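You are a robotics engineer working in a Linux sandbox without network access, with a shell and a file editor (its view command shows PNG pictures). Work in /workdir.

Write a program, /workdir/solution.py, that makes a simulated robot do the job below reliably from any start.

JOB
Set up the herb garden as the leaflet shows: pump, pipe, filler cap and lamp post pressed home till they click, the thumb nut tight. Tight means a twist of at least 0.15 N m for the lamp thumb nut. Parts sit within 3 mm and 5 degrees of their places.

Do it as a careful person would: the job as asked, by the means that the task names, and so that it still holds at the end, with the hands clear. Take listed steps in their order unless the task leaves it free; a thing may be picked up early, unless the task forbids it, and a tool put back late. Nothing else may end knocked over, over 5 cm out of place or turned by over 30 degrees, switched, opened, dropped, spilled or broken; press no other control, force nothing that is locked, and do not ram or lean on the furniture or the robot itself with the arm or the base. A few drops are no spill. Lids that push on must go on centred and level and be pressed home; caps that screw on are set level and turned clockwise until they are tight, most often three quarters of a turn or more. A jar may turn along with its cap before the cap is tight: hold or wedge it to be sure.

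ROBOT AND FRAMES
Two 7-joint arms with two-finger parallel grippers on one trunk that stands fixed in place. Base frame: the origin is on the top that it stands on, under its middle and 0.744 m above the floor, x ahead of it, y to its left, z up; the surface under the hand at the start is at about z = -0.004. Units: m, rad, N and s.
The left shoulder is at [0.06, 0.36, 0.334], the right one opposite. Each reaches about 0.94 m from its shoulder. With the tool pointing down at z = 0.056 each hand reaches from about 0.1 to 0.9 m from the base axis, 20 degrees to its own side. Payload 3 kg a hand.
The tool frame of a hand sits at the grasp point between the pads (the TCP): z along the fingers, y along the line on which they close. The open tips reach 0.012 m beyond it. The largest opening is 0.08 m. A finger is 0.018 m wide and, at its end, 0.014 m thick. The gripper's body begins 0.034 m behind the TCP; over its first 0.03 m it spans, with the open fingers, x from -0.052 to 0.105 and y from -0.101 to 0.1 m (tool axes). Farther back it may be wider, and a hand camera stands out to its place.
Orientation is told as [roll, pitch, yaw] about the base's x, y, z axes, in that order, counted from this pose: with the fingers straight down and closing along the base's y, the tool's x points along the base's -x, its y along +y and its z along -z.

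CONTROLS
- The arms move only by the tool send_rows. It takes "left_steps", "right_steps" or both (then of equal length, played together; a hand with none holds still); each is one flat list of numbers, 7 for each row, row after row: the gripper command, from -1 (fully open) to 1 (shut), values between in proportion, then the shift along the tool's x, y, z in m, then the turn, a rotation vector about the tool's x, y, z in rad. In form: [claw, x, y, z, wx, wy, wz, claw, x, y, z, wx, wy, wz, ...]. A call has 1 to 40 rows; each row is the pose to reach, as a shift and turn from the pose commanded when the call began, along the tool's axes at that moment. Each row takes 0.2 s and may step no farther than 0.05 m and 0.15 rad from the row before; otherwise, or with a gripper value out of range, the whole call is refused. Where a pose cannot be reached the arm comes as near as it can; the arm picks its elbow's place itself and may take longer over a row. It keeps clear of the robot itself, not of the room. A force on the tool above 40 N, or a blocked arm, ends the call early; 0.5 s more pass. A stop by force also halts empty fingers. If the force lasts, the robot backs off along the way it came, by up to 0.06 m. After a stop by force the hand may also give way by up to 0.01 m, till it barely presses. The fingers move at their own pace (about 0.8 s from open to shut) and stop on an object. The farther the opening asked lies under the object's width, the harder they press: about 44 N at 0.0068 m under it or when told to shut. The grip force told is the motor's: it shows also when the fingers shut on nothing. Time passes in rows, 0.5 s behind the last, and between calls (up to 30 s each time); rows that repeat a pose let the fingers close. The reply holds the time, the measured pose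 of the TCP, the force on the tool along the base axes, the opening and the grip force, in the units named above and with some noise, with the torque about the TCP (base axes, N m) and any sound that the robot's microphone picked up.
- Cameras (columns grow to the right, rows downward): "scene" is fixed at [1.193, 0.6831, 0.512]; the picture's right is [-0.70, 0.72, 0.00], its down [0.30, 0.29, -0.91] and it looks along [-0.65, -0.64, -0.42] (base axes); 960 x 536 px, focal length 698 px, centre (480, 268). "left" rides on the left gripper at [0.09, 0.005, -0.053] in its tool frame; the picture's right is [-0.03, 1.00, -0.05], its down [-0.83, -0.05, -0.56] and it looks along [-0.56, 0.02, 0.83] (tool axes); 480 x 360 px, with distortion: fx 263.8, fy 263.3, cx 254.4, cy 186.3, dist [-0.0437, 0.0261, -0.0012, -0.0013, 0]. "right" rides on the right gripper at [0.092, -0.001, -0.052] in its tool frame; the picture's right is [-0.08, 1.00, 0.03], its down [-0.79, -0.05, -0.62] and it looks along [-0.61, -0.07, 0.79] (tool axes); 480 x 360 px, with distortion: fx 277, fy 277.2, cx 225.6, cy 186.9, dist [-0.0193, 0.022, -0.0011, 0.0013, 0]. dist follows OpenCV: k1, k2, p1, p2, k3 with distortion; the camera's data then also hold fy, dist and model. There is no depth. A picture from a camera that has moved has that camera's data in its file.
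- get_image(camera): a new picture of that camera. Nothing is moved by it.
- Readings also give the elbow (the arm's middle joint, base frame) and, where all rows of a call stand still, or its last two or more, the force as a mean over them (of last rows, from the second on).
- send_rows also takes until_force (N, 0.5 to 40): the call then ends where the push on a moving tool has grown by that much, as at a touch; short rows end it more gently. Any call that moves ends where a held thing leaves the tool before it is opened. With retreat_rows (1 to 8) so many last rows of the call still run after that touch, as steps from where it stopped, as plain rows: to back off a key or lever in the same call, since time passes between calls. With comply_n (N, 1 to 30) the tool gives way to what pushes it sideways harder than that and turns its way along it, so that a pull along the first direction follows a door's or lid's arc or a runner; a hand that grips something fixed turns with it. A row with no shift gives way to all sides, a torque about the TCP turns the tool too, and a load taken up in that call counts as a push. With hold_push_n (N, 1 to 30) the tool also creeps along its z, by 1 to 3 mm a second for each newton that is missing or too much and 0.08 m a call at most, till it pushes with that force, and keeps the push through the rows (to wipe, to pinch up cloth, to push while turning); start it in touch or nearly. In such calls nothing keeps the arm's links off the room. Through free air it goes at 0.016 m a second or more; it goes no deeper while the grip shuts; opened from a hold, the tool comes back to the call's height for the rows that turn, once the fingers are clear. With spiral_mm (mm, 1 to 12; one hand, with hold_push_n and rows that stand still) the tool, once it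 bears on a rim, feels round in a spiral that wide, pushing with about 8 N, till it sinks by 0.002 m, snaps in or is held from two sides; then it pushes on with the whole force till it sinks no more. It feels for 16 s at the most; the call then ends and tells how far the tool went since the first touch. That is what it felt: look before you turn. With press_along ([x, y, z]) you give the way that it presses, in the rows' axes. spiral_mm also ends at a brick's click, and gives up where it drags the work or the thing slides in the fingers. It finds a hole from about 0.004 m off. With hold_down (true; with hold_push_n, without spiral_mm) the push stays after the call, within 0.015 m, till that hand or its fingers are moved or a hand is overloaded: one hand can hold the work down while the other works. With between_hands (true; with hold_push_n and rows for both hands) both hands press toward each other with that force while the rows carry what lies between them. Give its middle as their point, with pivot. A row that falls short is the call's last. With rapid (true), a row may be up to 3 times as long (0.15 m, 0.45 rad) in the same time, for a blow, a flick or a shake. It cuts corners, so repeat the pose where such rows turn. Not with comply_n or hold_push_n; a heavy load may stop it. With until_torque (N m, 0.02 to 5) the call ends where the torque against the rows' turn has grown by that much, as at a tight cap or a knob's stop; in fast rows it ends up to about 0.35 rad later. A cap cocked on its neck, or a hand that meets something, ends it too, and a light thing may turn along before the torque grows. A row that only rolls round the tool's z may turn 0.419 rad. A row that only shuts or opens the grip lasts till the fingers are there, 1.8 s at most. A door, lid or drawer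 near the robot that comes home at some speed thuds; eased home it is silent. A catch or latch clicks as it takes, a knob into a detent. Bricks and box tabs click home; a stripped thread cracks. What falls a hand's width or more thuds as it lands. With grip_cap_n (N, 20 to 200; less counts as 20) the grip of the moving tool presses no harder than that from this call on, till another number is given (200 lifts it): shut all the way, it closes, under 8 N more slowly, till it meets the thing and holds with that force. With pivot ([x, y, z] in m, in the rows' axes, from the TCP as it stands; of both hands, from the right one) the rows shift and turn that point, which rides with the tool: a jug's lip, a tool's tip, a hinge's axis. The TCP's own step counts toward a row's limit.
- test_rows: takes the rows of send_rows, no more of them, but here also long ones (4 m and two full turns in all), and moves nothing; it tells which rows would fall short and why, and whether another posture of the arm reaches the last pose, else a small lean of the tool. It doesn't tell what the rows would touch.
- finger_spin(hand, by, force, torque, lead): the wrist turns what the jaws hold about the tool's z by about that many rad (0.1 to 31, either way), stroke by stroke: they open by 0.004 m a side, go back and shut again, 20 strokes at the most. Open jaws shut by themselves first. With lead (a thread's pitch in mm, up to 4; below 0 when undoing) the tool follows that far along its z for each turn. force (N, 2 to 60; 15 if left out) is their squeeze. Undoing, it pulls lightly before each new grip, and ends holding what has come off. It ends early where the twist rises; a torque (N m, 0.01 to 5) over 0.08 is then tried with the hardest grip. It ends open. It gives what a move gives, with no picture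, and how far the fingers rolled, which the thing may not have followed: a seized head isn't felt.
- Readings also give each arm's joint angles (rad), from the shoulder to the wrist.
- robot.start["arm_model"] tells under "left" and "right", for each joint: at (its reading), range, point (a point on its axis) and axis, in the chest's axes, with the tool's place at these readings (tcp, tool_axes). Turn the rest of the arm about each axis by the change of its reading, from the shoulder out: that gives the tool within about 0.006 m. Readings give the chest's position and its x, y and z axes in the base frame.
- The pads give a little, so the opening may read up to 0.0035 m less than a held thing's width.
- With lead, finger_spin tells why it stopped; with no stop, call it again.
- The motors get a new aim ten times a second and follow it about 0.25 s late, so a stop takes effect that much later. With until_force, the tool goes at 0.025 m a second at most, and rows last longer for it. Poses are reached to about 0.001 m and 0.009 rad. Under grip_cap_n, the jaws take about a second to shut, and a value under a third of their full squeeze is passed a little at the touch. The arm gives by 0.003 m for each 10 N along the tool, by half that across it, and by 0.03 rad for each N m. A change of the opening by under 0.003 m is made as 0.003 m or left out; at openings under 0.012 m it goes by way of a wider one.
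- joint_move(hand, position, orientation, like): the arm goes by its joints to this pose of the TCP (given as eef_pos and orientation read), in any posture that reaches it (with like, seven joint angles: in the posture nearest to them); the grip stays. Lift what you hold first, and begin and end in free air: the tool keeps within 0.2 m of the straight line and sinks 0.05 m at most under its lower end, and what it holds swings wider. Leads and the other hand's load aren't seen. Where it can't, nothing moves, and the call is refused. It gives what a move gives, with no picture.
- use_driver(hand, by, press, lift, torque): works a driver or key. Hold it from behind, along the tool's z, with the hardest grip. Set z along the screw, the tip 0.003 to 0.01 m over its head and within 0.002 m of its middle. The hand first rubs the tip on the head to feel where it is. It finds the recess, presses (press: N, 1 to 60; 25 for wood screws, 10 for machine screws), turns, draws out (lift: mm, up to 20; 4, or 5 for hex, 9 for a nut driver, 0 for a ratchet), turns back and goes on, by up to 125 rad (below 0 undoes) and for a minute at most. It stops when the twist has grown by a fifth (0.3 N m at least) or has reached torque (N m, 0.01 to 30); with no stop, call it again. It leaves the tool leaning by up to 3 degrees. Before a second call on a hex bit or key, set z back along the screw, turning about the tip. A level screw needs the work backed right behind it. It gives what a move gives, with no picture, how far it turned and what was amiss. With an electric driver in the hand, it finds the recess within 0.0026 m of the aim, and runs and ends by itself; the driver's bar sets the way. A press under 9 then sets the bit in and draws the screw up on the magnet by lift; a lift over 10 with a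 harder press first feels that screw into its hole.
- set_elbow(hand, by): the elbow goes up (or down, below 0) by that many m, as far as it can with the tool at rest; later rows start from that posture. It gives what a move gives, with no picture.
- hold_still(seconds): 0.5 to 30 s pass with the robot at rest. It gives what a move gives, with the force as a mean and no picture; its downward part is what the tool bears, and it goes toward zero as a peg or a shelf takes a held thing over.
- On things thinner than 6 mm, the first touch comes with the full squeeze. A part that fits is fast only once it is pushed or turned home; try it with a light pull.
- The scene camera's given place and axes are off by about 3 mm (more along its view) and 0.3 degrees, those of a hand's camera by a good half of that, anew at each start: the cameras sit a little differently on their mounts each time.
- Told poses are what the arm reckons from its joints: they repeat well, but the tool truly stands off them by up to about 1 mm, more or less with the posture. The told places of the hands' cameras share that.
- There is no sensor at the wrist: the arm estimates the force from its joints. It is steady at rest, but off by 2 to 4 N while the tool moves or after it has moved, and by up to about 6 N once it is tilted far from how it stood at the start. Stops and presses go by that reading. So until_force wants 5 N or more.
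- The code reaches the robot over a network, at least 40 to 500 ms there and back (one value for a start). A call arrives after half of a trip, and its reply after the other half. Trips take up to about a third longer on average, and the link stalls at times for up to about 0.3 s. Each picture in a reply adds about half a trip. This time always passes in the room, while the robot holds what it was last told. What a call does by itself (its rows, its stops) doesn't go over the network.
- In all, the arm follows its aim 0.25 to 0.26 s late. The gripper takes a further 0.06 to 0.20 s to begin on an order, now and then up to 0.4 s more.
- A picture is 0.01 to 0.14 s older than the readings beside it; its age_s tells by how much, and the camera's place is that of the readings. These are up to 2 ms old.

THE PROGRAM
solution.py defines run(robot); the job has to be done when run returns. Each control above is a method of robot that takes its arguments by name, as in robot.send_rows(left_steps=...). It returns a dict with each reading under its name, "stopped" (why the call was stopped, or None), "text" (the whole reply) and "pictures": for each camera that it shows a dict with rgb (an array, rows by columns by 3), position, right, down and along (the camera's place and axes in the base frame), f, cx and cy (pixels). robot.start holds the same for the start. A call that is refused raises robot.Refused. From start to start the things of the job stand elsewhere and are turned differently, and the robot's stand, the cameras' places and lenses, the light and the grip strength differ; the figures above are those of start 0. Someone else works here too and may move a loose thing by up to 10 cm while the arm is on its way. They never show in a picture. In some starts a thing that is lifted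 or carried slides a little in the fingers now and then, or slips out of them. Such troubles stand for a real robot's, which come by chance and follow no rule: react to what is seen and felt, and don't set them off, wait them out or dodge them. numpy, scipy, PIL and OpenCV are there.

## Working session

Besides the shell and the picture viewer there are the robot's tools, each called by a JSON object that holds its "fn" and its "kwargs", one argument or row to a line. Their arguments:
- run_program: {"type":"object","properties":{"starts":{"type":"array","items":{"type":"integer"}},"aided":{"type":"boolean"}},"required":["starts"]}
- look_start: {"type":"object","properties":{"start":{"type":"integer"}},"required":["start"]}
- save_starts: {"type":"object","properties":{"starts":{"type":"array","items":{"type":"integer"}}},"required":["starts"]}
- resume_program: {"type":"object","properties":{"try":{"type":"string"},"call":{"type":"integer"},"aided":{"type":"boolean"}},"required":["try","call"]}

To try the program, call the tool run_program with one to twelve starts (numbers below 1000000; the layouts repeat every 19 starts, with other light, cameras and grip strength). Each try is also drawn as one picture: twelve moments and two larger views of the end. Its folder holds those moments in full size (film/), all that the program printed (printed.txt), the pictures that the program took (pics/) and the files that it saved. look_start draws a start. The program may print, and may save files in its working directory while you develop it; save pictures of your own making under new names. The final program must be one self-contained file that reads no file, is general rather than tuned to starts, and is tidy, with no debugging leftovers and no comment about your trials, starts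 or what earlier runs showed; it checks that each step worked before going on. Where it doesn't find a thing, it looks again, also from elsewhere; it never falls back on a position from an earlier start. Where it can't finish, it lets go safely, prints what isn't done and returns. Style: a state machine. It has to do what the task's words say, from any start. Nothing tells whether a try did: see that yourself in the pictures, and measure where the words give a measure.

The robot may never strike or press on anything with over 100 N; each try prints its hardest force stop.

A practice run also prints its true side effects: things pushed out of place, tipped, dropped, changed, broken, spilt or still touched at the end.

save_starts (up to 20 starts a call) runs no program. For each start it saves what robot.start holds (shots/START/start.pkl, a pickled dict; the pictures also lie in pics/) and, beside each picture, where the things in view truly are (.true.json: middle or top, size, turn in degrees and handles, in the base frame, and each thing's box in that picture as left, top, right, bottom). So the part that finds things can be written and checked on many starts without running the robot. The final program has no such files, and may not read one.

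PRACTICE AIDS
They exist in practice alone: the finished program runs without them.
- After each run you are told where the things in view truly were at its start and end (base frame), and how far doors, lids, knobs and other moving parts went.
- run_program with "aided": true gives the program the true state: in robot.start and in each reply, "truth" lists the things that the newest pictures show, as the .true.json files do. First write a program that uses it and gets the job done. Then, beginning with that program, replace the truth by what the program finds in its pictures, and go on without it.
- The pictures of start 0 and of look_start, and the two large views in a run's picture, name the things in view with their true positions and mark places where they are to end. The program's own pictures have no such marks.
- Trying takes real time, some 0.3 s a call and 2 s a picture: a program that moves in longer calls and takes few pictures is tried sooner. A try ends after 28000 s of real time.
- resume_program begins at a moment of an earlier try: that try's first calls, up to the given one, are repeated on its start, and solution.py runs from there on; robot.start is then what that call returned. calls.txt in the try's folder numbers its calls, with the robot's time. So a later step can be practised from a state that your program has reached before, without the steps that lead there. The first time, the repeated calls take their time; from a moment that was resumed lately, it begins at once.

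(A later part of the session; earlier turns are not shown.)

```bash
cd /workdir && cat src/e_arm.py src/f_grips.py
```

```text
# --------------------------------------------------------------------------
# One arm
# --------------------------------------------------------------------------

WIDE_OPEN = 0.08
TIPS = 12 * MM


class Trouble(Exception):
    """A step did not go as meant."""


def room(tool, opening, points, load=None):
    """How far each piece of the hand, and its load, stays from the points."""
    half = opening / MM / 2
    boxes = list(HAND_BOXES)
    for thick, end in ((15, TIPS / MM), (22, -6), (27, -15)):
        boxes += [((-10, half, -36), (10, half + thick, end)), ((-10, -half - thick, -36), (10, -half, end))]
    boxes = np.array(boxes) * MM
    if load:
        boxes = np.vstack([boxes, [[load.skin().min(0), load.skin().max(0)]]])
    local = tool.into(points[np.abs(points[:, :2] - tool.p[:2]).max(1) < 0.24]).astype(np.float32)
    gaps = np.full(len(boxes), 0.03)
    for index, (low, high) in enumerate(boxes):
        near = local[local[:, 2] < high[2] + 0.03]
        gap = np.maximum(np.maximum(low - near, near - high), 0)
        if not load and high[2] == TIPS:
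            gap[:, 2] *= 4  # the tips feel their way down, so they need less room below
        gaps[index] = math.sqrt((gap ** 2).sum(1).min(initial=0.03 ** 2))
    return gaps


def eased(steps):
    """Shares of a way of so many full steps, with a gentle start and end."""
    count = int(steps) + 3
    speeds = np.minimum(np.minimum(np.arange(1, count + 1), np.arange(count, 0, -1)), 3)
    return np.cumsum(speeds) / speeds.sum()


class Arm:
    """Moves, grips and looks with one hand. Its load is a thing placed in the tool frame."""

    def __init__(self, robot, side):
        self.robot, self.side = robot, side
        self.sign = 1 if side == "left" else -1
        self.shoulder = np.array([0.06, 0.36 * self.sign, 0.334])
        self.home = Pose((0.42, 0.42 * self.sign, 0.33), downward(0))
        self.claw, self.load, self.sounds = -1.0, None, ""
        self.read(robot.start)
        self.aim, self.aim_trust = self.pose, 1
        self.mount = self.pose.inv() @ camera_pose(robot.start["pictures"][side])
        self.mount_error, self.white = np.zeros(3), np.ones(3, np.float32)

    def read(self, reply):
        key = self.side + "_"
        axes = Rotation.from_euler("xyz", reply[key + "orientation"]).as_matrix() @ FINGERS_DOWN
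        self.pose = Pose(reply[key + "eef_pos"], axes)
        self.width, self.squeeze = reply[key + "gripper_width"], reply[key + "grip_force"]
        self.force = np.array(reply[key + "contact_force"])
        self.sounds += str(reply.get("heard") or "")
        self.reading = reply
        return reply

    # Seeing

    def picture(self):
        return self.robot.get_image(camera=self.side)["pictures"][self.side]

    def view(self, picture):
        view = View(picture)
        tool = view.pose @ self.mount.inv()
        view.pose, view.white = tool @ self.mount.shifted(self.mount_error), self.white
        view.tool = tool
        view.blockers = [Thing("fingers", tool, 1, fingers_shape(self.width))]
        if self.load:
            view.blockers.append(self.load.at(tool @ self.load.pose))
        return view

    def look(self):
        return self.view(self.picture())

    def calibrate(self, pictures):
        """Finds the camera's true place and its white from the open fingers in the pictures."""
        view = View({**pictures[0], "rgb": np.mean([picture["rgb"] for picture in pictures], 0)})
        view.pose = self.mount
        shape, fits = fingers_shape(WIDE_OPEN), []
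        shape.solids = []
        for offset in sorted(itertools.product(np.linspace(-5, 5, 5) * MM, repeat=3), key=norm):
            fits.append(fit(Thing("fingers", Pose(offset), 1, shape), [view], [.003] * 3 + [0] * 4, 3 * MM))
            if len(fits) >= 7 and max(f.score for f in fits) > 0.72:
                break
        fingers = max(fits, key=lambda f: f.score)
        if fingers.score > 0.55:
            spots = fingers.out(np.vstack([points for _, points in shape.spots]))
            white = np.median(sample(view.rgb.astype(np.float32), view.project(spots)[None])[0], 0)
            self.mount_error, self.white = -fingers.pose.p, white / white.mean()

    # Reach

    def polar(self, tool):
        """Bearing, radius, height, lean (two numbers) and the wrist's twist from its middle."""
        x, y, _ = tool.p - self.shoulder
        bearing = math.atan2(y, x)
        axes = rot(-EZ * bearing) @ tool.R
        lean = between(-EZ, axes[:, 2])
        twist = wrap(Pose(R=lean.T @ axes).yaw + self.sign * math.pi / 4)
        return np.r_[bearing, math.hypot(x, y), tool.p[2], rotvec(lean)[:2], twist]

    def from_polar(self, polar):
        bearing, radius, height, lean_x, lean_y, twist = polar
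        turn = rot(EZ * bearing)
        place = self.shoulder * (1, 1, 0) + turn @ (radius, 0, height)
        return Pose(place, turn @ rot((lean_x, lean_y, 0)) @ downward(twist - self.sign * math.pi / 4))

    def strain(self, tool):
        """The cost of a pose that is near the arm's limits."""
        x, y, z = tool.back(0.21).p - self.shoulder
        stretch, twist = math.hypot(math.hypot(x, y) - 0.088, z), abs(self.polar(tool)[5])
        if not 0.16 < stretch < 0.712 or twist > 2.8:
            return math.inf
        return (6 * ramp(stretch, 0.24, 0.16) ** 2 + 4 * ramp(stretch, 0.66, 0.712) ** 2
                + 3 * ramp(twist, 2.3, 2.8) ** 2 + 0.1 * twist + 2 * max(stretch - 0.4, 0))

    def reaches(self, *poses):
        start, end = self.polar(self.aim), self.polar(poses[0])
        way = [self.from_polar(start + share * (end - start)) for share in np.linspace(0.2, 1, 5)]
        reply = self.robot.test_rows(**self.rows(way + list(poses[1:])))
        return "every row is in reach" in reply["text"]

    # Moving

    def rows(self, poses):
        numbers, turn = [], np.zeros(3)
        for pose in poses:
            step = self.aim.inv() @ pose
            short = rotvec(step.R)
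            turn = min((short, short - 2 * math.pi * unit(short)), key=lambda way: norm(way - turn))
            numbers += [float(number) for number in (self.claw, *step.p, *turn)]
        return {self.side + "_steps": numbers}

    def send(self, poses, **options):
        """Plays rows and keeps track of the commanded pose, from which the next ones count."""
        reply = self.read(self.robot.send_rows(**self.rows(poses), **options))
        if reply["stopped"] or "hold_push_n" in options or norm(poses[-1].p - self.pose.p) > 3 * MM:
            self.aim, self.aim_trust = self.pose, 0
        elif poses[-1] is not self.aim:
            self.aim_trust = min(self.aim_trust + 1, 4)
            self.aim = poses[-1].towards(self.pose, 0 if "until_force" in options else 1 / self.aim_trust)
        if self.load and (self.width < 3 * MM or self.squeeze < 0.5):
            kind, self.load = self.load.kind, None
            raise Trouble(f"the {kind} has slipped out")
        return reply

    def follow(self, poses):
        """Moves through free air."""
        for first in range(0, len(poses), 40):
            part = poses[first:first + 40]
            stopped = self.send(part, rapid=True)["stopped"]
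            if stopped or norm(self.pose.p - part[-1].p) > 0.012:
                raise Trouble(f"the {self.side} hand fell short: {stopped or 'out of reach'}")

    def move(self, goal):
        """Goes straight to a pose."""
        steps = max(norm(goal.p - self.aim.p) / 0.04, self.aim.angle_to(goal) / 0.15)
        self.follow([self.aim.towards(goal, share) for share in eased(steps)])

    def rise(self, height):
        self.move(self.aim.shifted(EZ * height))

    def travel(self, goal, obstacles):
        """Goes up, across at a height that is clear of the obstacles, and down to a pose."""
        start, end = self.polar(self.aim), self.polar(goal)
        up, over = start.copy(), end.copy()
        for height in max(start[2], end[2]) + np.arange(0, 0.4, 0.015):
            up[2] = over[2] = height
            shares = np.linspace(0, 1, 2 * int(self.length(up, over)) + 2)
            if all(room(self.from_polar(up + share * (over - up)), self.width, obstacles, self.load).min() > 0.02
                   for share in shares):
                break
        legs = [(a, b) for a, b in ((start, up), (up, over), (over, end)) if self.length(a, b) > 0.01]
        self.follow([self.from_polar(a + share * (b - a)) for a, b in legs
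                     for share in eased(self.length(a, b))] or [goal])

    def length(self, a, b):
        """The rows that it takes from one polar pose to another."""
        change = b - a
        way = norm((change[0] * max(a[1], b[1]), change[1], change[2]))
        turn = norm((change[3], change[4], change[0] + change[5]))
        return max(way / 0.08, turn / 0.3) * (1.4 if self.load else 1)

    def feel(self, goal, step=4 * MM, force=6):
        """Goes straight toward a pose and tells whether it touched something on the way."""
        count = min(int(norm(goal.p - self.aim.p) / step) + 1, 40)
        way = [self.aim.towards(goal, (row + 1) / count) for row in range(count)]
        stopped = self.send(way, until_force=force)["stopped"]
        if stopped and "force" not in stopped:
            raise Trouble(f"the {self.side} hand was stopped: {stopped}")
        return bool(stopped)

    def press(self, force):
        """Pushes straight down with a force, and eases off again."""
        self.feel(self.pose.shifted(-EZ * (force / 2 + 10) * MM), 1 * MM, force)

    def spiral(self, force):
        """Feels round for the seat while pushing down."""
        down = [float(number) for number in -self.pose.R[2]]
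        self.send([self.aim] * 5, hold_push_n=force, spiral_mm=4, press_along=down)
        self.relax()

    def relax(self):
        """Makes the measured pose the commanded one."""
        place, turn, joints = (self.reading[f"{self.side}_{key}"] for key in ("eef_pos", "orientation", "joint angles"))
        self.aim, self.aim_trust = self.pose, 4
        self.read(self.robot.joint_move(hand=self.side, position=place, orientation=turn, like=joints))

    # Gripping

    def set_opening(self, opening):
        """Takes effect with the next move."""
        self.claw = 1 - 2 * min(opening, WIDE_OPEN) / WIDE_OPEN

    def shut(self, force, opening=0.0):
        self.set_opening(opening)
        self.send([self.aim] * 2, grip_cap_n=force)

    def screw(self, angle, torque):
        """Turns what is between the fingers, and tells whether the torque was reached."""
        self.load = None
        reply = self.read(self.robot.finger_spin(hand=self.side, by=angle, torque=torque,
                                                 lead=math.copysign(THREAD_PITCH, angle)))
        self.set_opening(self.width)
        self.relax()
        return "torque asked" in (reply["stopped"] or "")

    def let_go(self, extra=9 * MM):
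        self.set_opening(self.width + extra)
        self.load = None
        self.send([self.aim] * 2)


# --------------------------------------------------------------------------
# Grips
# --------------------------------------------------------------------------

Grip = collections.namedtuple("Grip", "pose width style cost")
Choice = collections.namedtuple("Choice", "cost arm grip opening use")

# From above: where the fingertips come (x, y, z), and the width across x and across y.
# None: it cannot be taken that way. A single width: it is round there.
TOP_HOLDS = {
    "pump": ((0, 0, PUMP_TOP + 0.3), 9.2), "pipe": ((0, 0, 29), 11.6),
    "deck": ((0, 17.3, 10), (None, 9.5)), "pot": ((0, 0, 43), 37.8),
    "plug": ((0, 0, 48.5), 25.8), "dome": ((0, 0, 17), 47.2),
    "cap": ((0, 0, 11.5), 34.2), "gauge": ((0, 0, 62.5), 24.4),
    "post": ((0, 0, SHOULDER + 1), (14.3, 12.2)), "lamp": ((0, -30, 3), (24.4, None)),
    "nut": ((0, 0, 3), 27.6),
}

# From the side: the heights at which the fingers may close, with the widths there.
SIDE_HOLDS = {
    "pump": [(17, (44.8, 36.8))],
    "pipe": [(6, 19.2), (30, 11.6)],
    "post": [(z, (22.4, 16.3)) for z in (90, 110, 70, 130, 50)],
}

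PITCHES = (0, 0.25, -0.25, 0.5, -0.5)
GENTLE, FIRM = 20, 200
SQUEEZE = collections.defaultdict(lambda: FIRM, pot=GENTLE, dome=GENTLE, gauge=GENTLE)
SPONGE_PINCH, RELEASE = 7 * MM, 5 * MM


def spins(width):
    """The turns about a part's z that the fingers may have, each with the width then."""
    if np.isscalar(width):
        return [(angle, width) for angle in np.arange(24) * math.pi / 12]
    return [(k * math.pi / 2, width[1 - k % 2]) for k in range(4) if width[1 - k % 2]]


def top_grips(part, pitches):
    tips, widths = TOP_HOLDS[part.kind]
    for (spin, width), pitch in itertools.product(spins(widths), pitches):
        if part.kind == "lamp" and math.sin(spin) > 0:
            continue  # its bar would blind the camera
        lift = TIPS * math.cos(pitch) + 9 * MM * abs(math.sin(pitch))
        place = np.array(tips) * part.size * MM + EZ * lift
        yield Grip(Pose(place, downward(spin, pitch)), width * part.size * MM, "top", 8 * abs(pitch))


def side_grips(part):
    """Grips on a lying part. With the camera toward its foot, the other hand can take its top."""
    down = unit(-part.pose.R[2] * (1, 1, 0))
    for rank, (height, widths) in enumerate(SIDE_HOLDS.get(part.kind, ())):
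        along, width = down, widths
        if not np.isscalar(widths):
            axis = np.abs(down).argmax()
            along, width = np.eye(3)[axis] * np.sign(down[axis]), widths[1 - axis]
        centre = EZ * height * part.size * MM
        lowest = max(part.foot + TIPS + 1 * MM - part.pose.out(centre)[2], 0)
        free_top = TOP_HOLDS[part.kind][0][2] - height > 20
        for camera, raised in itertools.product((-EZ, EZ), np.arange(4) * 2.5 * MM):
            pose = Pose(centre, np.c_[camera, np.cross(along, camera), along]).back(lowest + raised)
            firm = lowest + raised < (8 if np.isscalar(widths) else 12.5) * MM
            style = "side" if camera[2] < 0 and free_top and firm else "other"
            yield Grip(pose, width * part.size * MM, style, 0.5 * rank + raised / MM)


def crowding(tool, opening, obstacles):
    """The cost of a pose that leaves the hand little room."""
    gaps = room(tool, opening, obstacles)
    return 5 * (ramp(gaps, 8 * MM, 0) ** 2).sum() + 40 * (gaps < 0.5 * MM).sum()


def seated_poses(kind, seat):
    """All poses in which a part looks the same in its seat."""
    period = SYMMETRY.get(kind, math.pi / 12)
    return [seat @ Pose(R=rot(EZ * angle)) for angle in np.arange(0, 6.2, period)]
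```

```bash
cd /workdir && cat src/g_job.py
```

```text
# --------------------------------------------------------------------------
# The job
# --------------------------------------------------------------------------

# The leaflet's steps: the part, what takes it, its places there, how deep it goes in,
# and how far short of that its catch or thread stops it (mm).
Step = collections.namedtuple("Step", "kind host places depth catch")
POT_FOOT = DECK_THICK - 38.9
STEPS = [
    Step("pump", "tank", [(*PIPE_HOLE, FLOOR)], 11, 2.2),
    Step("pipe", "pump", [(0, 0, PUMP_TOP)], 9.4, 3),
    Step("deck", "tank", [(0, 0, LEDGE)], 20, 0),
    Step("pot", "deck", [(*hole, POT_FOOT) for hole in POT_HOLES], 39.4, 0),
    Step("plug", "deck", [(*hole, POT_FOOT + 4.5) for hole in POT_HOLES], 45.5, 0),
    Step("dome", "deck", [(*hole, POT_FOOT + 41.2) for hole in POT_HOLES], 23, 0),
    Step("cap", "deck", [(*CAP_HOLE, DECK_THICK - 9)], 9, 2.5),
    Step("gauge", "deck", [(*GAUGE_HOLE, DECK_THICK - 56)], 56, 0),
    Step("post", "tank", [(*SOCKET, SOCKET_FLOOR)], RIM - SOCKET_FLOOR, 2.5),
    Step("lamp", "post", [(0, 0, SHOULDER)], STUD_TOP - SHOULDER, 0),
    Step("nut", "lamp", [(0, 0, COLLAR - 1.2)], STUD_TOP - SHOULDER - COLLAR + 1.2, 7),
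]

# Where each hand looks from to cover its half of the bench: x, y to its own side, pitch.
SURVEY_STOPS = [(0.45, 0.42, 0.45), (0.68, 0.42, 0.35), (0.68, 0.14, 0.35), (0.48, 0.12, 0.45),
                (0.42, 0.25, 0.75)]

PATIENCE = 14  # how often a state may come up for one part
NUT_TORQUES = (0.25, 0.19)  # the second is for fingers that slip before the first


class State(enum.Enum):
    SURVEY = "survey"
    CHOOSE = "choose"
    APPROACH = "approach"
    GRASP = "grasp"
    HAND_OVER = "hand_over"
    SET_ASIDE = "set_aside"
    CARRY = "carry"
    INSERT = "insert"
    PRESS = "press"
    TIGHTEN = "tighten"
    CHECK = "check"
    RECOVER = "recover"
    FINISH = "finish"
    END = "end"


class Job:
    """The state machine. Each state is a method that returns the next state."""

    def __init__(self, robot):
        self.robot = robot
        self.arms = [Arm(robot, side) for side in SIDES]
        self.bench = Bench()
        self.todo = [(step, place) for step in STEPS for place in step.places]
        self.state = State.SURVEY
        self.arm, self.part, self.place, self.choice = self.arms[0], None, None, None
        self.seated, self.purpose = None, None
        self.surveys, self.visits = 0, collections.Counter()

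    def run(self):
        while self.state is not State.END:
            self.visits[self.state] += 1
            if self.visits[self.state] > PATIENCE:
                self.state = State.FINISH
            try:
                self.state = getattr(self, self.state.value)()
            except (Trouble, self.robot.Refused) as trouble:
                print(f"{self.state.value}: {trouble}")
                self.state = State.END if self.state is State.FINISH else State.RECOVER

    @property
    def step(self):
        return self.todo[0][0]

    @property
    def other(self):
        return self.arms[self.arm is self.arms[0]]

    def seat(self, place):
        host, tank = self.bench.all(self.step.host)[0], self.bench.all("tank")[0]
        return Pose(host.out(place), tank.pose.R)

    def park(self, arm):
        if norm(arm.pose.p - arm.home.p) > 0.02:
            arm.travel(arm.home, self.bench.obstacles())

    def use(self, arm):
        self.arm = arm
        self.park(self.other)

    def resume(self):
        """The state in which to go on after a trouble."""
        holders = [arm for arm in self.arms if arm.load]
        if not holders:
            return State.CHOOSE
        self.use(holders[0])
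        return self.purpose if self.visits[self.purpose] % 3 != 2 else State.SET_ASIDE

    def shortfall(self):
        """How far the part in the fingers stands above its seat."""
        return self.arm.pose.p[2] - self.seated.p[2]

    def release(self, pose):
        self.part.pose = pose
        self.bench.things.append(self.part)
        self.arm.let_go(RELEASE + 1.5 * MM + SPONGE_PINCH * (self.part.kind == "plug"))
        self.arm.rise(0.05)

    # States

    def survey(self):
        """Looks over the whole bench with both hands."""
        bench, views = self.bench, []
        for arm in self.arms:
            self.use(arm)
            if not arm.load:
                arm.set_opening(WIDE_OPEN)
            pictures = []
            for x, y, pitch in SURVEY_STOPS:
                yaw = arm.sign * (0, -0.7, 0.5, -1.3)[self.surveys % 4]
                arm.travel(Pose((x, y * arm.sign, 0.31), downward(yaw, pitch)), bench.obstacles())
                pictures.append(arm.picture())
            if not self.surveys:
                arm.calibrate(pictures)
            views += [arm.view(picture) for picture in pictures]
        self.surveys += 1
        plan = Plan(views, *WORK_AREA)
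        if not bench.size:
            bench.measure(plan)
        if not bench.size:
            raise Trouble("the tank and the deck are not to be seen")
        bench.doubt(views)
        bench.search(plan)
        if not len(bench.rims):
            bench.trace_trays(views)
        return self.resume()

    def choose(self):
        """Takes the easiest part of the step next; parts and places are paired from right to left."""
        if not self.todo:
            return State.FINISH
        parts = sorted(self.bench.all(self.step.kind, False), key=lambda part: part.middle[1])
        parts = [part for part in parts if not part.doubted] or parts
        places = sorted((place for step, place in self.todo if step is self.step),
                        key=lambda place: self.seat(place).p[1])
        if not parts:
            raise Trouble(f"no {self.step.kind} is to be seen")
        self.part, self.place = min(zip(parts, places), key=lambda pair: self.choices(*pair)[0].cost)
        return State.APPROACH

    def approach(self):
        """Looks at the part from afar and from near, as it may have been moved."""
        part, views = self.part, []
        for distance in (0.15, 0.05):
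            self.choice = self.reachable(self.choices(part, self.place, self.choice if views else None))
            self.use(self.choice.arm)
            self.arm.set_opening(max(self.choice.opening, 0 if views else 0.06))
            tool = part.pose @ self.choice.grip.pose
            self.arm.travel(tool.back(distance), self.bench.obstacles())
            views.append(self.arm.look())
            if not self.review(views[-1], part):
                return State.APPROACH
            others = self.bench.besides(part)
            seen = self.bench.settle(part, views, others, 0.3 * MM if len(views) == 1 else 1 * MM)
            seen = self.bench.likeliest_rest(seen, views, others) if part.kind in RESTS else seen
            turned = part.pose.R[:, 2] @ seen.pose.R[:, 2] < 0.9
            part.pose = min(seated_poses(part.kind, seen.pose), key=part.pose.angle_to)
            if turned:
                return State.APPROACH
        return State.GRASP

    def grasp(self):
        arm, part, grip = self.arm, self.part, self.choice.grip
        tool = part.pose @ grip.pose
        arm.move(tool.back(0.035))
        if arm.feel(tool):
            short = norm(arm.pose.p - tool.p)
            if short > 5 * MM:
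                raise Trouble(f"the fingers met something above the {part.kind}")
            arm.move(arm.pose.back(1 * MM))
        self.take(arm, part, grip)
        self.bench.things.remove(part)
        self.purpose = self.choice.use
        arm.rise(0.05)
        return self.purpose

    def hand_over(self):
        """One hand holds a part out by its side, and the other takes it by its top."""
        giver, taker = self.arm, self.other
        obstacles = self.bench.obstacles()
        offer = Pose((0.52, 0.02 * giver.sign, 0.32), downward(-giver.sign * math.pi / 2, -math.pi / 4))
        natural = Pose(R=downward(-taker.sign * math.pi / 2, -math.pi / 4))
        giver.travel(offer, obstacles)
        part = giver.load.at(giver.pose @ giver.load.pose)
        grip = min(top_grips(part, [0]), key=lambda g: natural.angle_to(part.pose @ g.pose))
        taker.set_opening(0.06)
        taker.travel((part.pose @ grip.pose).back(0.13), obstacles)
        views = []
        for distance, aside in ((0.09, 0.0), (0.04, 0.03)):
            taker.move(part.pose @ grip.pose @ Pose((aside, 0, -distance)))
            views.append(self.watch(taker, giver))
            part = fit(part, views, [.002, .002, .002, .01, .05, .01, 0], holder=giver.pose)
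        if not believed(part.kind, part.score):
            raise Trouble(f"the {part.kind} is not where the fingers took it")
        taker.set_opening(grip.width + 0.016)
        taker.move((part.pose @ grip.pose).back(0.03))
        taker.feel(part.pose @ grip.pose)
        self.take(taker, part, grip)
        self.part.pose, self.purpose = Pose(part.pose.p), State.CARRY
        giver.let_go(0.02)
        giver.move(giver.pose.back(0.1))
        self.use(taker)
        return State.CARRY

    def set_aside(self):
        """Puts the part down on a free spot of a tray, turned so that it can be taken better."""
        arm, part, bench = self.arm, self.part, self.bench
        obstacles, options = bench.obstacles(), []
        nearest = cKDTree(obstacles[:, :2])
        for (x, y), yaw in itertools.product(bench.free_spots(nearest), np.arange(12) * math.pi / 6):
            there = resting(part.kind, part.pose.R, part.size, x, y, bench.table + TRAY_FLOOR, yaw)
            tool = there.pose @ arm.load.pose.inv()
            cost = arm.strain(tool) + 3 * norm(there.middle - part.middle)
            if cost < math.inf and nearest.query(there.skin()[:, :2])[0].min() > 3 * MM:
                options.append((cost + crowding(tool, arm.width + RELEASE, obstacles), tool, there))
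        weighed = []
        for cost, tool, there in sorted(options, key=lambda option: option[0])[:60]:
            weighed.append((cost + self.choices(there, self.place, pitches=[0])[0].cost, tool, there))
            if weighed[-1][0] < cost + 4:
                break
        if not weighed:
            raise Trouble(f"there is no room to put the {part.kind} down")
        _, tool, there = min(weighed, key=lambda option: option[0])
        arm.travel(tool.shifted(EZ * 0.02), obstacles)
        arm.feel(tool.shifted(-EZ * 5 * MM), 1.5 * MM)
        self.release(arm.pose @ arm.load.pose)
        return State.APPROACH

    def carry(self):
        """Brings the part over its seat, and measures both from two heights."""
        arm, step, bench = self.arm, self.step, self.bench
        obstacles = bench.obstacles()
        _, turn = self.best_seating(arm, arm.load, arm.width, self.place, obstacles)
        views = []
        for lift in (0.10, 0.015):
            tool = self.seating_tool(turn).shifted(EZ * (step.depth * bench.size * MM + lift))
            if step.kind == "deck" and not views:
                tool = tool.shifted(self.seat(self.place).R @ (0, -0.15, 0.08))  # to see past the deck
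            if views and step.kind != "deck":
                arm.move(tool)
            else:
                arm.travel(tool, obstacles)
            views.append(arm.look())
            self.measure_load(views[-1])
            self.measure_host(views)
        self.seated = self.seating_tool(turn)
        return State.INSERT

    def insert(self):
        """Lowers the part into its seat, and feels round for the seat if it bears too early."""
        arm, step = self.arm, self.step
        depth = step.depth * self.bench.size * MM
        arm.move(self.seated.shifted(EZ * (depth + 5 * MM)))
        arm.sounds = ""
        touched = self.lower(depth)
        if touched and self.shortfall() > (step.catch + 2.5) * MM:
            arm.spiral(8)
            touched = self.lower(depth)
        if self.shortfall() > (step.catch + 2.5) * MM or not (touched or step.kind == "plug"):
            raise Trouble(f"the {step.kind} did not go into its seat")
        if step.kind == "nut":
            return State.TIGHTEN
        return State.PRESS if step.catch else State.CHECK

    def press(self):
        """Presses the part home till it clicks."""
        arm = self.arm
        for push, force in ((arm.press, 22), (arm.press, 30), (arm.spiral, 30)):
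            if "snap" not in arm.sounds:
                push(force)
        if "snap" not in arm.sounds and self.shortfall() > 1 * MM:
            raise Trouble(f"the {self.step.kind} did not click")
        return State.CHECK

    def tighten(self):
        """Runs the nut down till it is tight on the lamp."""
        arm, slips, tight = self.arm, 0, False
        for _ in range(9):
            turns = max(self.shortfall() / MM / THREAD_PITCH, 0)
            if arm.screw(min(2 * math.pi * turns + 4, 25), NUT_TORQUES[slips > 2]):
                tight = True
                break
            slips += self.shortfall() < -1 * MM
        if tight and self.shortfall() < 3 * MM:
            return State.CHECK
        raise Trouble("the nut did not come tight on the lamp")

    def check(self):
        """Lets go and sees that the part sits in its place, if need be from another side."""
        arm, part, bench, seat = self.arm, self.part, self.bench, self.seat(self.place)
        self.release(Pose(seat.p + arm.pose.p - self.seated.p, seat.R))
        lean = 0.02 * (part.kind in ("post", "lamp"))
        views, part.fitted = [], True
        for turn in (0, -math.copysign(0.9, arm.polar(arm.aim)[5])):
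            if turn:
                arm.travel(arm.aim.turned(rot(EZ * turn), seat.p).shifted(EZ * 0.05), bench.obstacles())
            views.append(arm.look())
            seen = fit(part, views, [.001, .001, .0003, lean, lean, .02, 0], 3 * MM, bench.besides(part))
            if believed(part.kind, seen.score) and norm((seen.pose.p - seat.p)[:2]) < 3 * MM:
                part.pose = seen.pose
                self.todo.remove((self.step, self.place))
                self.visits.clear()
                return State.CHOOSE
        part.fitted, part.doubted = False, True
        raise Trouble(f"the {part.kind} does not sit in its place")

    def recover(self):
        """Draws the hands back, keeping what they hold, for a new look at the bench."""
        for arm in sorted(self.arms, key=lambda arm: bool(arm.load)):
            arm.relax()
            if not arm.load:
                arm.let_go()
            if norm(arm.pose.p - arm.home.p) > 0.02:
                arm.move(arm.aim.shifted(EZ * 0.07) if arm.load else arm.aim.back(0.07))
        return State.SURVEY

    def finish(self):
        """Puts down what is still held, clears the hands and tells what is left undone."""
        if self.todo:
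            print("Not done:", ", ".join(step.kind for step, _ in self.todo))
        for arm in sorted(self.arms, key=lambda arm: bool(arm.load)):
            if arm.load:
                self.arm = arm
                self.set_aside()
            self.park(arm)
        return State.END

    def lower(self, depth):
        """Goes down gently past the mouth of the seat and onto its bottom. Tells whether it touched."""
        beyond = 1 * MM if self.step.kind == "plug" else 5 * MM
        for height, pace in ((depth - 6 * MM, 1.5 * MM), (7 * MM, 3 * MM), (-beyond, 1.5 * MM)):
            if self.shortfall() > height + 1 * MM and self.arm.feel(self.seated.shifted(EZ * height), pace):
                return True
        return False

    # Planning

    def choices(self, part, place, former=None, pitches=PITCHES):
        """The ways to pick a part up, the best first."""
        obstacles = self.bench.obstacles(part)
        grips = top_grips(part, pitches) if part.pose.tilt < 0.6 else side_grips(part)
        if former:
            grips = [grip for grip in grips if grip.pose.angle_to(former.grip.pose) < 0.6]
        onward, found = {}, []
        for grip in grips:
            tool = part.pose @ grip.pose
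            crowd, opening = min((crowding(tool, grip.width + extra, obstacles) + cost, grip.width + extra)
                                 for extra, cost in ((14 * MM, 0), (7 * MM, 1.5)))
            for arm in [former.arm] if former else self.arms:
                cost, use = 15, State.SET_ASIDE
                if grip.style == "side":
                    cost, use = 0, State.HAND_OVER
                elif grip.style == "top" and not (part.kind == "nut" and grip.cost):
                    key = arm.side, round(grip.pose.R[2, 0], 2), round(grip.pose.yaw, 2) * (part.kind in SYMMETRY)
                    if key not in onward:
                        onward[key] = self.best_seating(arm, part.at(grip.pose.inv()), grip.width, place, obstacles)
                    if onward[key][0] < 35:
                        cost, use = onward[key][0], State.CARRY
                found.append(Choice(grip.cost + crowd + arm.strain(tool) + cost, arm, grip, opening, use))
        return sorted(found, key=lambda choice: choice.cost)

    def reachable(self, choices):
        for choice in choices[:25]:
            tool = self.part.pose @ choice.grip.pose
            if choice.cost < math.inf:
                self.use(choice.arm)
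                if choice.arm.reaches(tool.back(0.15), tool, tool.shifted(EZ * 0.12)):
                    return choice
        raise Trouble(f"the {self.part.kind} is out of reach")

    def best_seating(self, arm, load, width, place, obstacles):
        """The cost of seating a load, and the part's best turn against its seat."""
        seat, tank = self.seat(place), self.bench.all("tank")[0]
        options = []
        for turn in seated_poses(load.kind, Pose()):
            tool = seat @ turn @ load.pose.inv()
            cost = arm.strain(tool)
            if cost < math.inf:
                cost += crowding(tool, width + RELEASE, obstacles)
            if load.kind in ("pump", "pipe"):
                cost += 1 + tool.R[:, 0] @ tank.pose.R[:, 1]  # the tank's wall hides the seat
            options.append((cost, turn))
        return min(options, key=lambda option: option[0])

    def seating_tool(self, turn):
        return self.seat(self.place) @ turn @ self.arm.load.pose.inv()

    # Measuring

    def review(self, view, wanted):
        """Brings the bench up to date with a view. Tells whether the wanted thing is where it was."""
        before = wanted.middle
        self.bench.doubt([view])
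        if any(thing.doubted and norm(thing.middle - before) < 0.2 for thing in self.bench.things):
            self.bench.search(Plan([view], before[:2] - 0.24, before[:2] + 0.24))
        if wanted.doubted:
            raise Trouble(f"the {wanted.kind} is gone")
        return norm(wanted.middle - before) < 5 * MM

    def take(self, arm, part, grip):
        """Closes the fingers, which centre and square the part, and notes it as the arm's load."""
        if part.kind == "plug":
            arm.shut(GENTLE, grip.width - SPONGE_PINCH)
        else:
            arm.shut(SQUEEZE[part.kind])
            if abs(arm.width + 1 * MM - grip.width) > 4 * MM:
                raise Trouble(f"the fingers did not close on the {part.kind}")
        held = arm.pose.inv() @ part.pose
        fingers = held @ grip.pose
        arm.load = part.at(held.turned(between(fingers.R[:, 1], EY), fingers.p).shifted(-fingers.p * EY))

    def watch(self, watcher, holder):
        view = watcher.look()
        view.blockers += [Thing("hand", holder.pose, 1),
                          Thing("fingers", holder.pose, 1, fingers_shape(holder.width))]
        return view

    def measure_load(self, view):
        """Sees how the part lies in the fingers, where it may have slid."""
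        arm = self.arm
        load = view.blockers.pop()
        spin = 0.05 if load.kind == "pump" else 0.001
        seen = fit(load, [view], [.0001, .0002, .0003, 0, 0, spin, 0], 1.5 * MM, holder=view.tool)
        for across in (.0001, .002):
            slid = fit(load, [view], [across, .0002, .005, 0, .05, spin, 0], 8 * MM, holder=view.tool)
            if slid.score > seen.score + 0.12:
                seen = slid
        view.blockers.append(seen)
        if seen.score < 0.2:
            raise Trouble(f"the {seen.kind} is not in the fingers as it was")
        arm.load = seen.at(view.tool.inv() @ seen.pose)

    def measure_host(self, views):
        bench = self.bench
        tank, host = bench.all("tank")[0], bench.all(self.step.host)[0]
        aloft = host.kind in ("post", "lamp")
        for thing in [tank] * (not aloft) + [host] * (host is not tank):
            lean = 0.01 * aloft
            spread = [.003, .003, .0005, 0, 0, .02, 0] if thing is tank else [.001, .001, 0, lean, lean, .01, 0]
            seen = fit(thing, views, spread, 4 * MM, bench.besides(thing))
            if not believed(seen.kind, seen.score):
                raise Trouble(f"the {thing.kind} is not where it was")
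            bench.move(thing, seen.pose)


def run(robot):
    Job(robot).run()
```

```bash
cd /workdir; for f in dev/build.sh dev/hooks.py dev/log.sh dev/tr.sh dev/ed.py dev/rv.py dev/env.py dev/det2.py; do echo "== $f"; cat $f; done; ls runs/024_start4 runs/024_start4/film
```

```text
== dev/build.sh
#!/bin/bash
# usage: dev/build.sh '{"stop":"pot","halt":1,"resume":"..."}'  |  dev/build.sh final
cd /workdir
if [ "$1" = final ]; then cat src/*.py > solution.py; else echo "${1:-{\}}" > dev/cfg.json; cat src/*.py dev/hooks.py > solution.py; fi
python3 -c "import solution" && wc -l solution.py; rm -rf __pycache__
== dev/hooks.py


# ======================= development hooks (not in the final file) =======================
import sys as _sys, types as _types, pickle as _pickle, os as _os, time as _time, json as _json, traceback as _tb
_G=globals()
class _P(_pickle.Pickler):
    def persistent_id(s,o):
        if isinstance(o,_Robot): return ('robot',)
        if isinstance(o,Shape):
            for k,v in SHAPES.items():
                if v is o: return ('shape',k)
        if isinstance(o,Step): return ('step',o.kind)
        if isinstance(o,State): return ('state',o.value)
        if isinstance(o,type) and _G.get(o.__name__) is o: return ('cls',o.__name__)
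class _U(_pickle.Unpickler):
    def persistent_load(s,i):
        return {'robot':lambda:s.robot,'shape':lambda:SHAPES[i[1]],'step':lambda:[t for t in STEPS if t.kind==i[1]][0],'state':lambda:State(i[1]),'cls':lambda:_G[i[1]]}[i[0]]()
_L=[None,0]
def _log(*a):
    if _L[0]: print(*a,file=_L[0],flush=True)
def _f(v,k=1,d=1): return '('+','.join(f'{x*k:.{d}f}' for x in v)+')'
class _Robot:
    def __init__(s,r): s._r=r; s.start=r.start; s.Refused=r.Refused; s.n=0; s.clock=r.start.get('clock',0); s.truth=None
    def __getattr__(s,name):
        fn=getattr(s._r,name)
        def call(**kw):
            s.n+=1; r=fn(**kw); s.clock=r.get('clock',s.clock); s.truth=r.get('truth',s.truth)
            if name=='get_image': _log(f'  {s.n} look',kw['camera']); return r
            side=kw.get('hand') or ('left' if 'left_steps' in kw else 'right')
            opt={k:v for k,v in kw.items() if not k.endswith('steps') and k not in('rapid','press_along','hand','position','orientation','like')}
            extra=[l for l in r['text'].split('\n') if not l.startswith(('clock','left_','right_','chest','left joints','right joints','truth','stops so far'))]
            if name=='test_rows':
                if 'every row' not in r['text']: _log(f'  {s.n} test',r['text'][:160])
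                return r
            _log(f"  {s.n} t{s.clock:.0f} {side[0].upper()}{'' if name=='send_rows' else name} n{len(kw.get(side+'_steps',[]))//7} {opt or ''} p{_f(r[side+'_eef_pos'],1e3)} F{_f(r[side+'_contact_force'],1,0)} w{r[side+'_gripper_width']*1e3:.1f} g{r[side+'_grip_force']:.2g}",*(['>>']+extra if extra else []))
            return r
        return call
def _overlay(thing,views,others,name):
    ims=[]
    for v in views[-2:]:
        im=cv2.resize(v.rgb,None,fx=2,fy=2,interpolation=cv2.INTER_CUBIC)
        for q in v.edges_of(thing,others)[1]: cv2.circle(im,tuple(np.round(((q+.5)*2-.5)*4).astype(int).tolist()),4,(255,0,255),-1,cv2.LINE_AA,2)
        cv2.putText(im,f'{name} {thing.score:.2f}',(5,25),0,.8,(0,255,0),2); ims.append(im)
    cv2.imwrite(f'ov/{name}.jpg',ims[-1][...,::-1])
def _hook(robot):
    fit0=fit
    def fit_(thing,views,spread,reach=6*MM,others=(),holder=None):
        r=fit0(thing,views,spread,reach,others,holder)
        st=[f.name for f in _tb.extract_stack()]
        if not {'search','measure','calibrate','doubt','likeliest_rest'}&set(st) and not (st[-2]=='measure_load' and reach>7*MM and r.score<_L[1]+.12):
            if reach<7*MM: _L[1]=r.score
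            fr=holder or Pose(thing.pose.p if thing.fitted else thing.middle); ch=r.pose@thing.pose.inv()
            _log(f'    fit {st[-2]} {thing.kind} s{r.score:.2f} d{_f((ch.out(fr.p)-fr.p)@fr.R,1e3)} a{_f(rotvec(ch.R)@fr.R,57.3)} -> p{_f(r.pose.p,1e3)} tilt{r.pose.tilt*57.3:.1f}')
            _overlay(r,views,others,f'{robot.n:04d}_{thing.kind}'+('b' if reach>7*MM else ''))
        return r
    _G['fit']=fit_
def run(robot):
    robot=_Robot(robot); _L[0]=open('log.txt','w'); _os.makedirs('ov',exist_ok=True); _os.makedirs('st',exist_ok=True); _hook(robot)
    cfg=_json.load(open('/workdir/dev/cfg.json'))
    if robot.clock>0:
        u=_U(open(cfg['resume'],'rb')); u.robot=robot; job=u.load(); robot.n=int(_os.path.basename(cfg['resume'])[:4])
        for a in job.arms: a.sounds=''; a.read(robot.start)
        near=lambda st,p:min(st.places,key=lambda q:norm(np.subtract(p,q)[:2]))
        job.todo=[(st,near(st,p)) for st,p in job.todo]
        if job.place is not None: job.place=near(job.step,job.place)
    else: job=Job(robot)
    t0=_time.time()
    for s in State:
        if hasattr(job,s.value):
            def wrap_(s=s,fn=getattr(Job,s.value)):
                def go(job):
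                    kind=job.step.kind if job.todo else '-'
                    if s is State.CHOOSE and kind==cfg.get('stop'): return State.END
                    if s is State.RECOVER and cfg.get('halt'): return State.END
                    _P(open(f'st/{robot.n:04d}_{s.value}_{kind}.pkl','wb')).dump(job)
                    _log(f'{s.value.upper()} {kind} call {robot.n} t{robot.clock:.0f} wall{_time.time()-t0:.0f}')
                    if s is State.GRASP:
                        c=job.choice; tool=job.part.pose@c.grip.pose; _log(f'    choice {c.arm.side} cost{c.cost:.1f} {c.use.value} w{c.grip.width*1e3:.1f} open{c.opening*1e3:.0f} gc{c.grip.cost:.1f} tool{_f(tool.p,1e3)} polar{_f(c.arm.polar(tool),1,2)}')
                    if s is State.INSERT: _log(f'    seated{_f(job.seated.p,1e3)} polar{_f(job.arm.polar(job.seated),1,2)} seat{_f(job.seat(job.place).p,1e3)}')
                    try: nxt=fn(job)
                    except (Trouble,robot.Refused) as e: _log('!! TROUBLE',e); raise
                    if s is State.SURVEY: _log(f'    size {job.bench.size:.3f} table {job.bench.table*1e3:.1f} missing {dict(job.bench.missing())}',*[_f(a.mount_error,1e3) for a in job.arms])
                    return nxt
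                return go
            setattr(Job,s.value,wrap_())
    job.run()
    _P(open(f'st/{robot.n:04d}_end.pkl','wb')).dump(job)
== dev/log.sh
#!/bin/bash
# dev/log.sh RUN from-regex [to-regex]
awk -v a="$2" -v b="${3:-ZZZZ}" '$0~a{on=1} on&&$0~b{exit} on' /workdir/runs/$1/log.txt | grep -v ' look ' | sed -e 's/; the commanded pose.*//' -e 's/the force on the tool changed by as much as was asked/touch/' -e "s/'//g" -e 's/ (\(left\|right\) hand)//' -e 's/the \(left\|right\) tool went since the first touch/went/' -e 's/-0\.0\([,)]\)/0\1/g' -e 's/\([(,]\)0\.0\([,)]\)/\10\2/g' -e 's/\([(,]\)0\.0\([,)]\)/\10\2/g' -e 's/ tilt0.0//' -e 's/measure_//' -e 's/until_force/uf/'
== dev/tr.sh
#!/bin/bash
# dev/tr.sh RUN n lines : the lines before the n-th trouble
/workdir/dev/log.sh $1 '^' | grep -m${2:-1} -B${3:-10} '^!!' | tail -$((${3:-10}+1)) | cut -c1-200
== dev/ed.py
import glob
def rep(name,a,b,n=1):
    f=glob.glob(f'/workdir/src/{name}*.py')[0] if '/' not in name else name; s=open(f).read()
    assert s.count(a)>=1 and (n!=1 or s.count(a)==1),(f,s.count(a),a[:80])
    open(f,'w').write(s.replace(a,b))
def between(name,a,b,new):
    f=glob.glob(f'/workdir/src/{name}*.py')[0] if '/' not in name else name; s=open(f).read()
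    i=s.index(a); j=s.index(b,i+1) if b else len(s)
    open(f,'w').write(s[:i]+new+s[j:])
== dev/rv.py
# helpers: load job state + views of a run
import sys,glob,json,os; sys.path.insert(0,'/workdir')
src=''.join(open(f).read() for f in sorted(glob.glob('/workdir/src/*.py')))+open('/workdir/dev/hooks.py').read()
exec(compile(src,'sol','exec'),globals())
exec(open('/workdir/dev/env.py').read().split("np.set_printoptions",1)[1].split('\n',1)[1],globals())
from PIL import Image
np.set_printoptions(precision=2,suppress=True,linewidth=160)
def job(run,pat):
    u=_U(open(sorted(glob.glob(f'/workdir/runs/{run}/st/{pat}*'))[0],'rb')); u.robot=None; return u.load()
def pics(run):
    calls=[l.split() for l in open(f'/workdir/runs/{run}/log.txt') if ' look ' in l]
    fs=[f for f in sorted(glob.glob(f'/workdir/runs/{run}/pics/*.png'),key=lambda f:int(os.path.basename(f).split('_')[0])) if 'scene' not in f][-len(calls):]
    return {int(c[0]):(c[2],f) for c,f in zip(calls,fs)}
def view(run,n,j,width=None):
    side,f=pics(run)[n]; arm=j.arms[side=='right']; arm.load=None
    if width: arm.width=width*MM
    return arm.view(loadpic(f))
== dev/env.py
import glob,pickle,sys,json,time
from PIL import Image
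for _f in sorted(glob.glob('/workdir/src/*.py')):
    exec(compile(open(_f).read(),_f,'exec'),globals())
np.set_printoptions(precision=4,suppress=True,linewidth=160)
def draw(view,things,k=3,crop=None,others=(),size=None):
    im=cv2.resize(view.rgb,None,fx=k,fy=k,interpolation=cv2.INTER_CUBIC); allp=[]
    for t in things:
        l,p,n=view.edges_of(t,[o for o in others if o is not t]); allp.append(p)
        for q in p: cv2.circle(im,tuple(np.round(((q+.5)*k-.5)*4).astype(int).tolist()),4,(255,0,255),-1,cv2.LINE_AA,2)
    if size:
        p=np.vstack(allp); c=((p.min(0)+p.max(0))/2*k) if len(p) else np.array([240,180])*k
        if crop is not None: c=view.project(np.array(crop))*k
        im=cv2.getRectSubPix(im,size,(float(int(c[0]))+.5,float(int(c[1]))+.5))
    return im
def sheet(ims,cols,out='/workdir/tmp/m.png'):
    h=max(i.shape[0] for i in ims);w=max(i.shape[1] for i in ims)
    W=np.zeros((h*((len(ims)+cols-1)//cols),w*cols,3),np.uint8)
    for k,i in enumerate(ims): W[(k//cols)*h:(k//cols)*h+i.shape[0],(k%cols)*w:(k%cols)*w+i.shape[1]]=i
    Image.fromarray(W).save(out)
def loadpic(f):
    d=json.load(open(f[:-4]+'.json')); d['rgb']=np.array(Image.open(f).convert('RGB')); return d
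def ray(v,uv):
    K=np.array([[v.focal[0],0,v.centre[0]],[0,v.focal[1],v.centre[1]],[0,0,1]])
    n=cv2.undistortPoints(np.array(uv,float).reshape(-1,1,2),K,v.dist).ravel()
    return unit(v.pose.R@np.r_[n,1])
def tri(obs):
    A=0;b=0
    for v,uv in obs:
        r=ray(v,uv); M=np.eye(3)-np.outer(r,r); A=A+M; b=b+M@v.pose.p
    return np.linalg.solve(A,b)
== dev/det2.py
import sys; sys.path.insert(0,'/workdir/dev')
from det import *
for s in map(int,sys.argv[1:]):
    views,st,info=load(s); T=truth(s); t0=time.time(); B=Bench(); P=Plan(views,*WORK_AREA); B.measure(P); t1=time.time(); B.search(P); t2=time.time(); B.trace_trays(views); got=B.things
    tt=[t for t in T if 'tank' in t['name']][0]
    print(f'== {s} {t1-t0:.0f}+{t2-t1:.0f}+{time.time()-t2:.0f}s size {B.size:.3f}/{tt["size"][0]/.28:.3f} table {B.table:.4f}/{tt["foot_top_z"][0]}',end=' ')
    E=[]
    for t in T:
        k=NAMES.get(t['name']); c=[g for g in got if g.kind==k]
        if c: E.append(min((g.middle-t['centre'] for g in c),key=norm)*1e3)
    E=np.array(E); print('max',abs(E).max(0).round(1),dict(B.missing()),' '.join(f'{g.kind}:{g.score*100:.0f}/{g.pose.tilt:.2f}' for g in got if g.kind in RESTS or g.kind=='tank' or g.score<.55))
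    pickle.dump([(g.kind,g.pose.p,g.pose.R,g.size,g.score) for g in got],open(f'/workdir/tmp/got{s}.pkl','wb'))
    pickle.dump((B.size,B.table,B.rims,B.tray_spots),open(f'/workdir/tmp/bench{s}.pkl','wb'))
runs/024_start4:
calls.txt
film
film.png
log.txt
ov
pics
printed.txt
solution.py
st

runs/024_start4/film:
00_0s.png
01_22s.png
02_74s.png
03_108s.png
04_138s.png
05_175s.png
06_219s.png
07_275s.png
08_339s.png
09_445s.png
10_552s.png
11_672s.png
```

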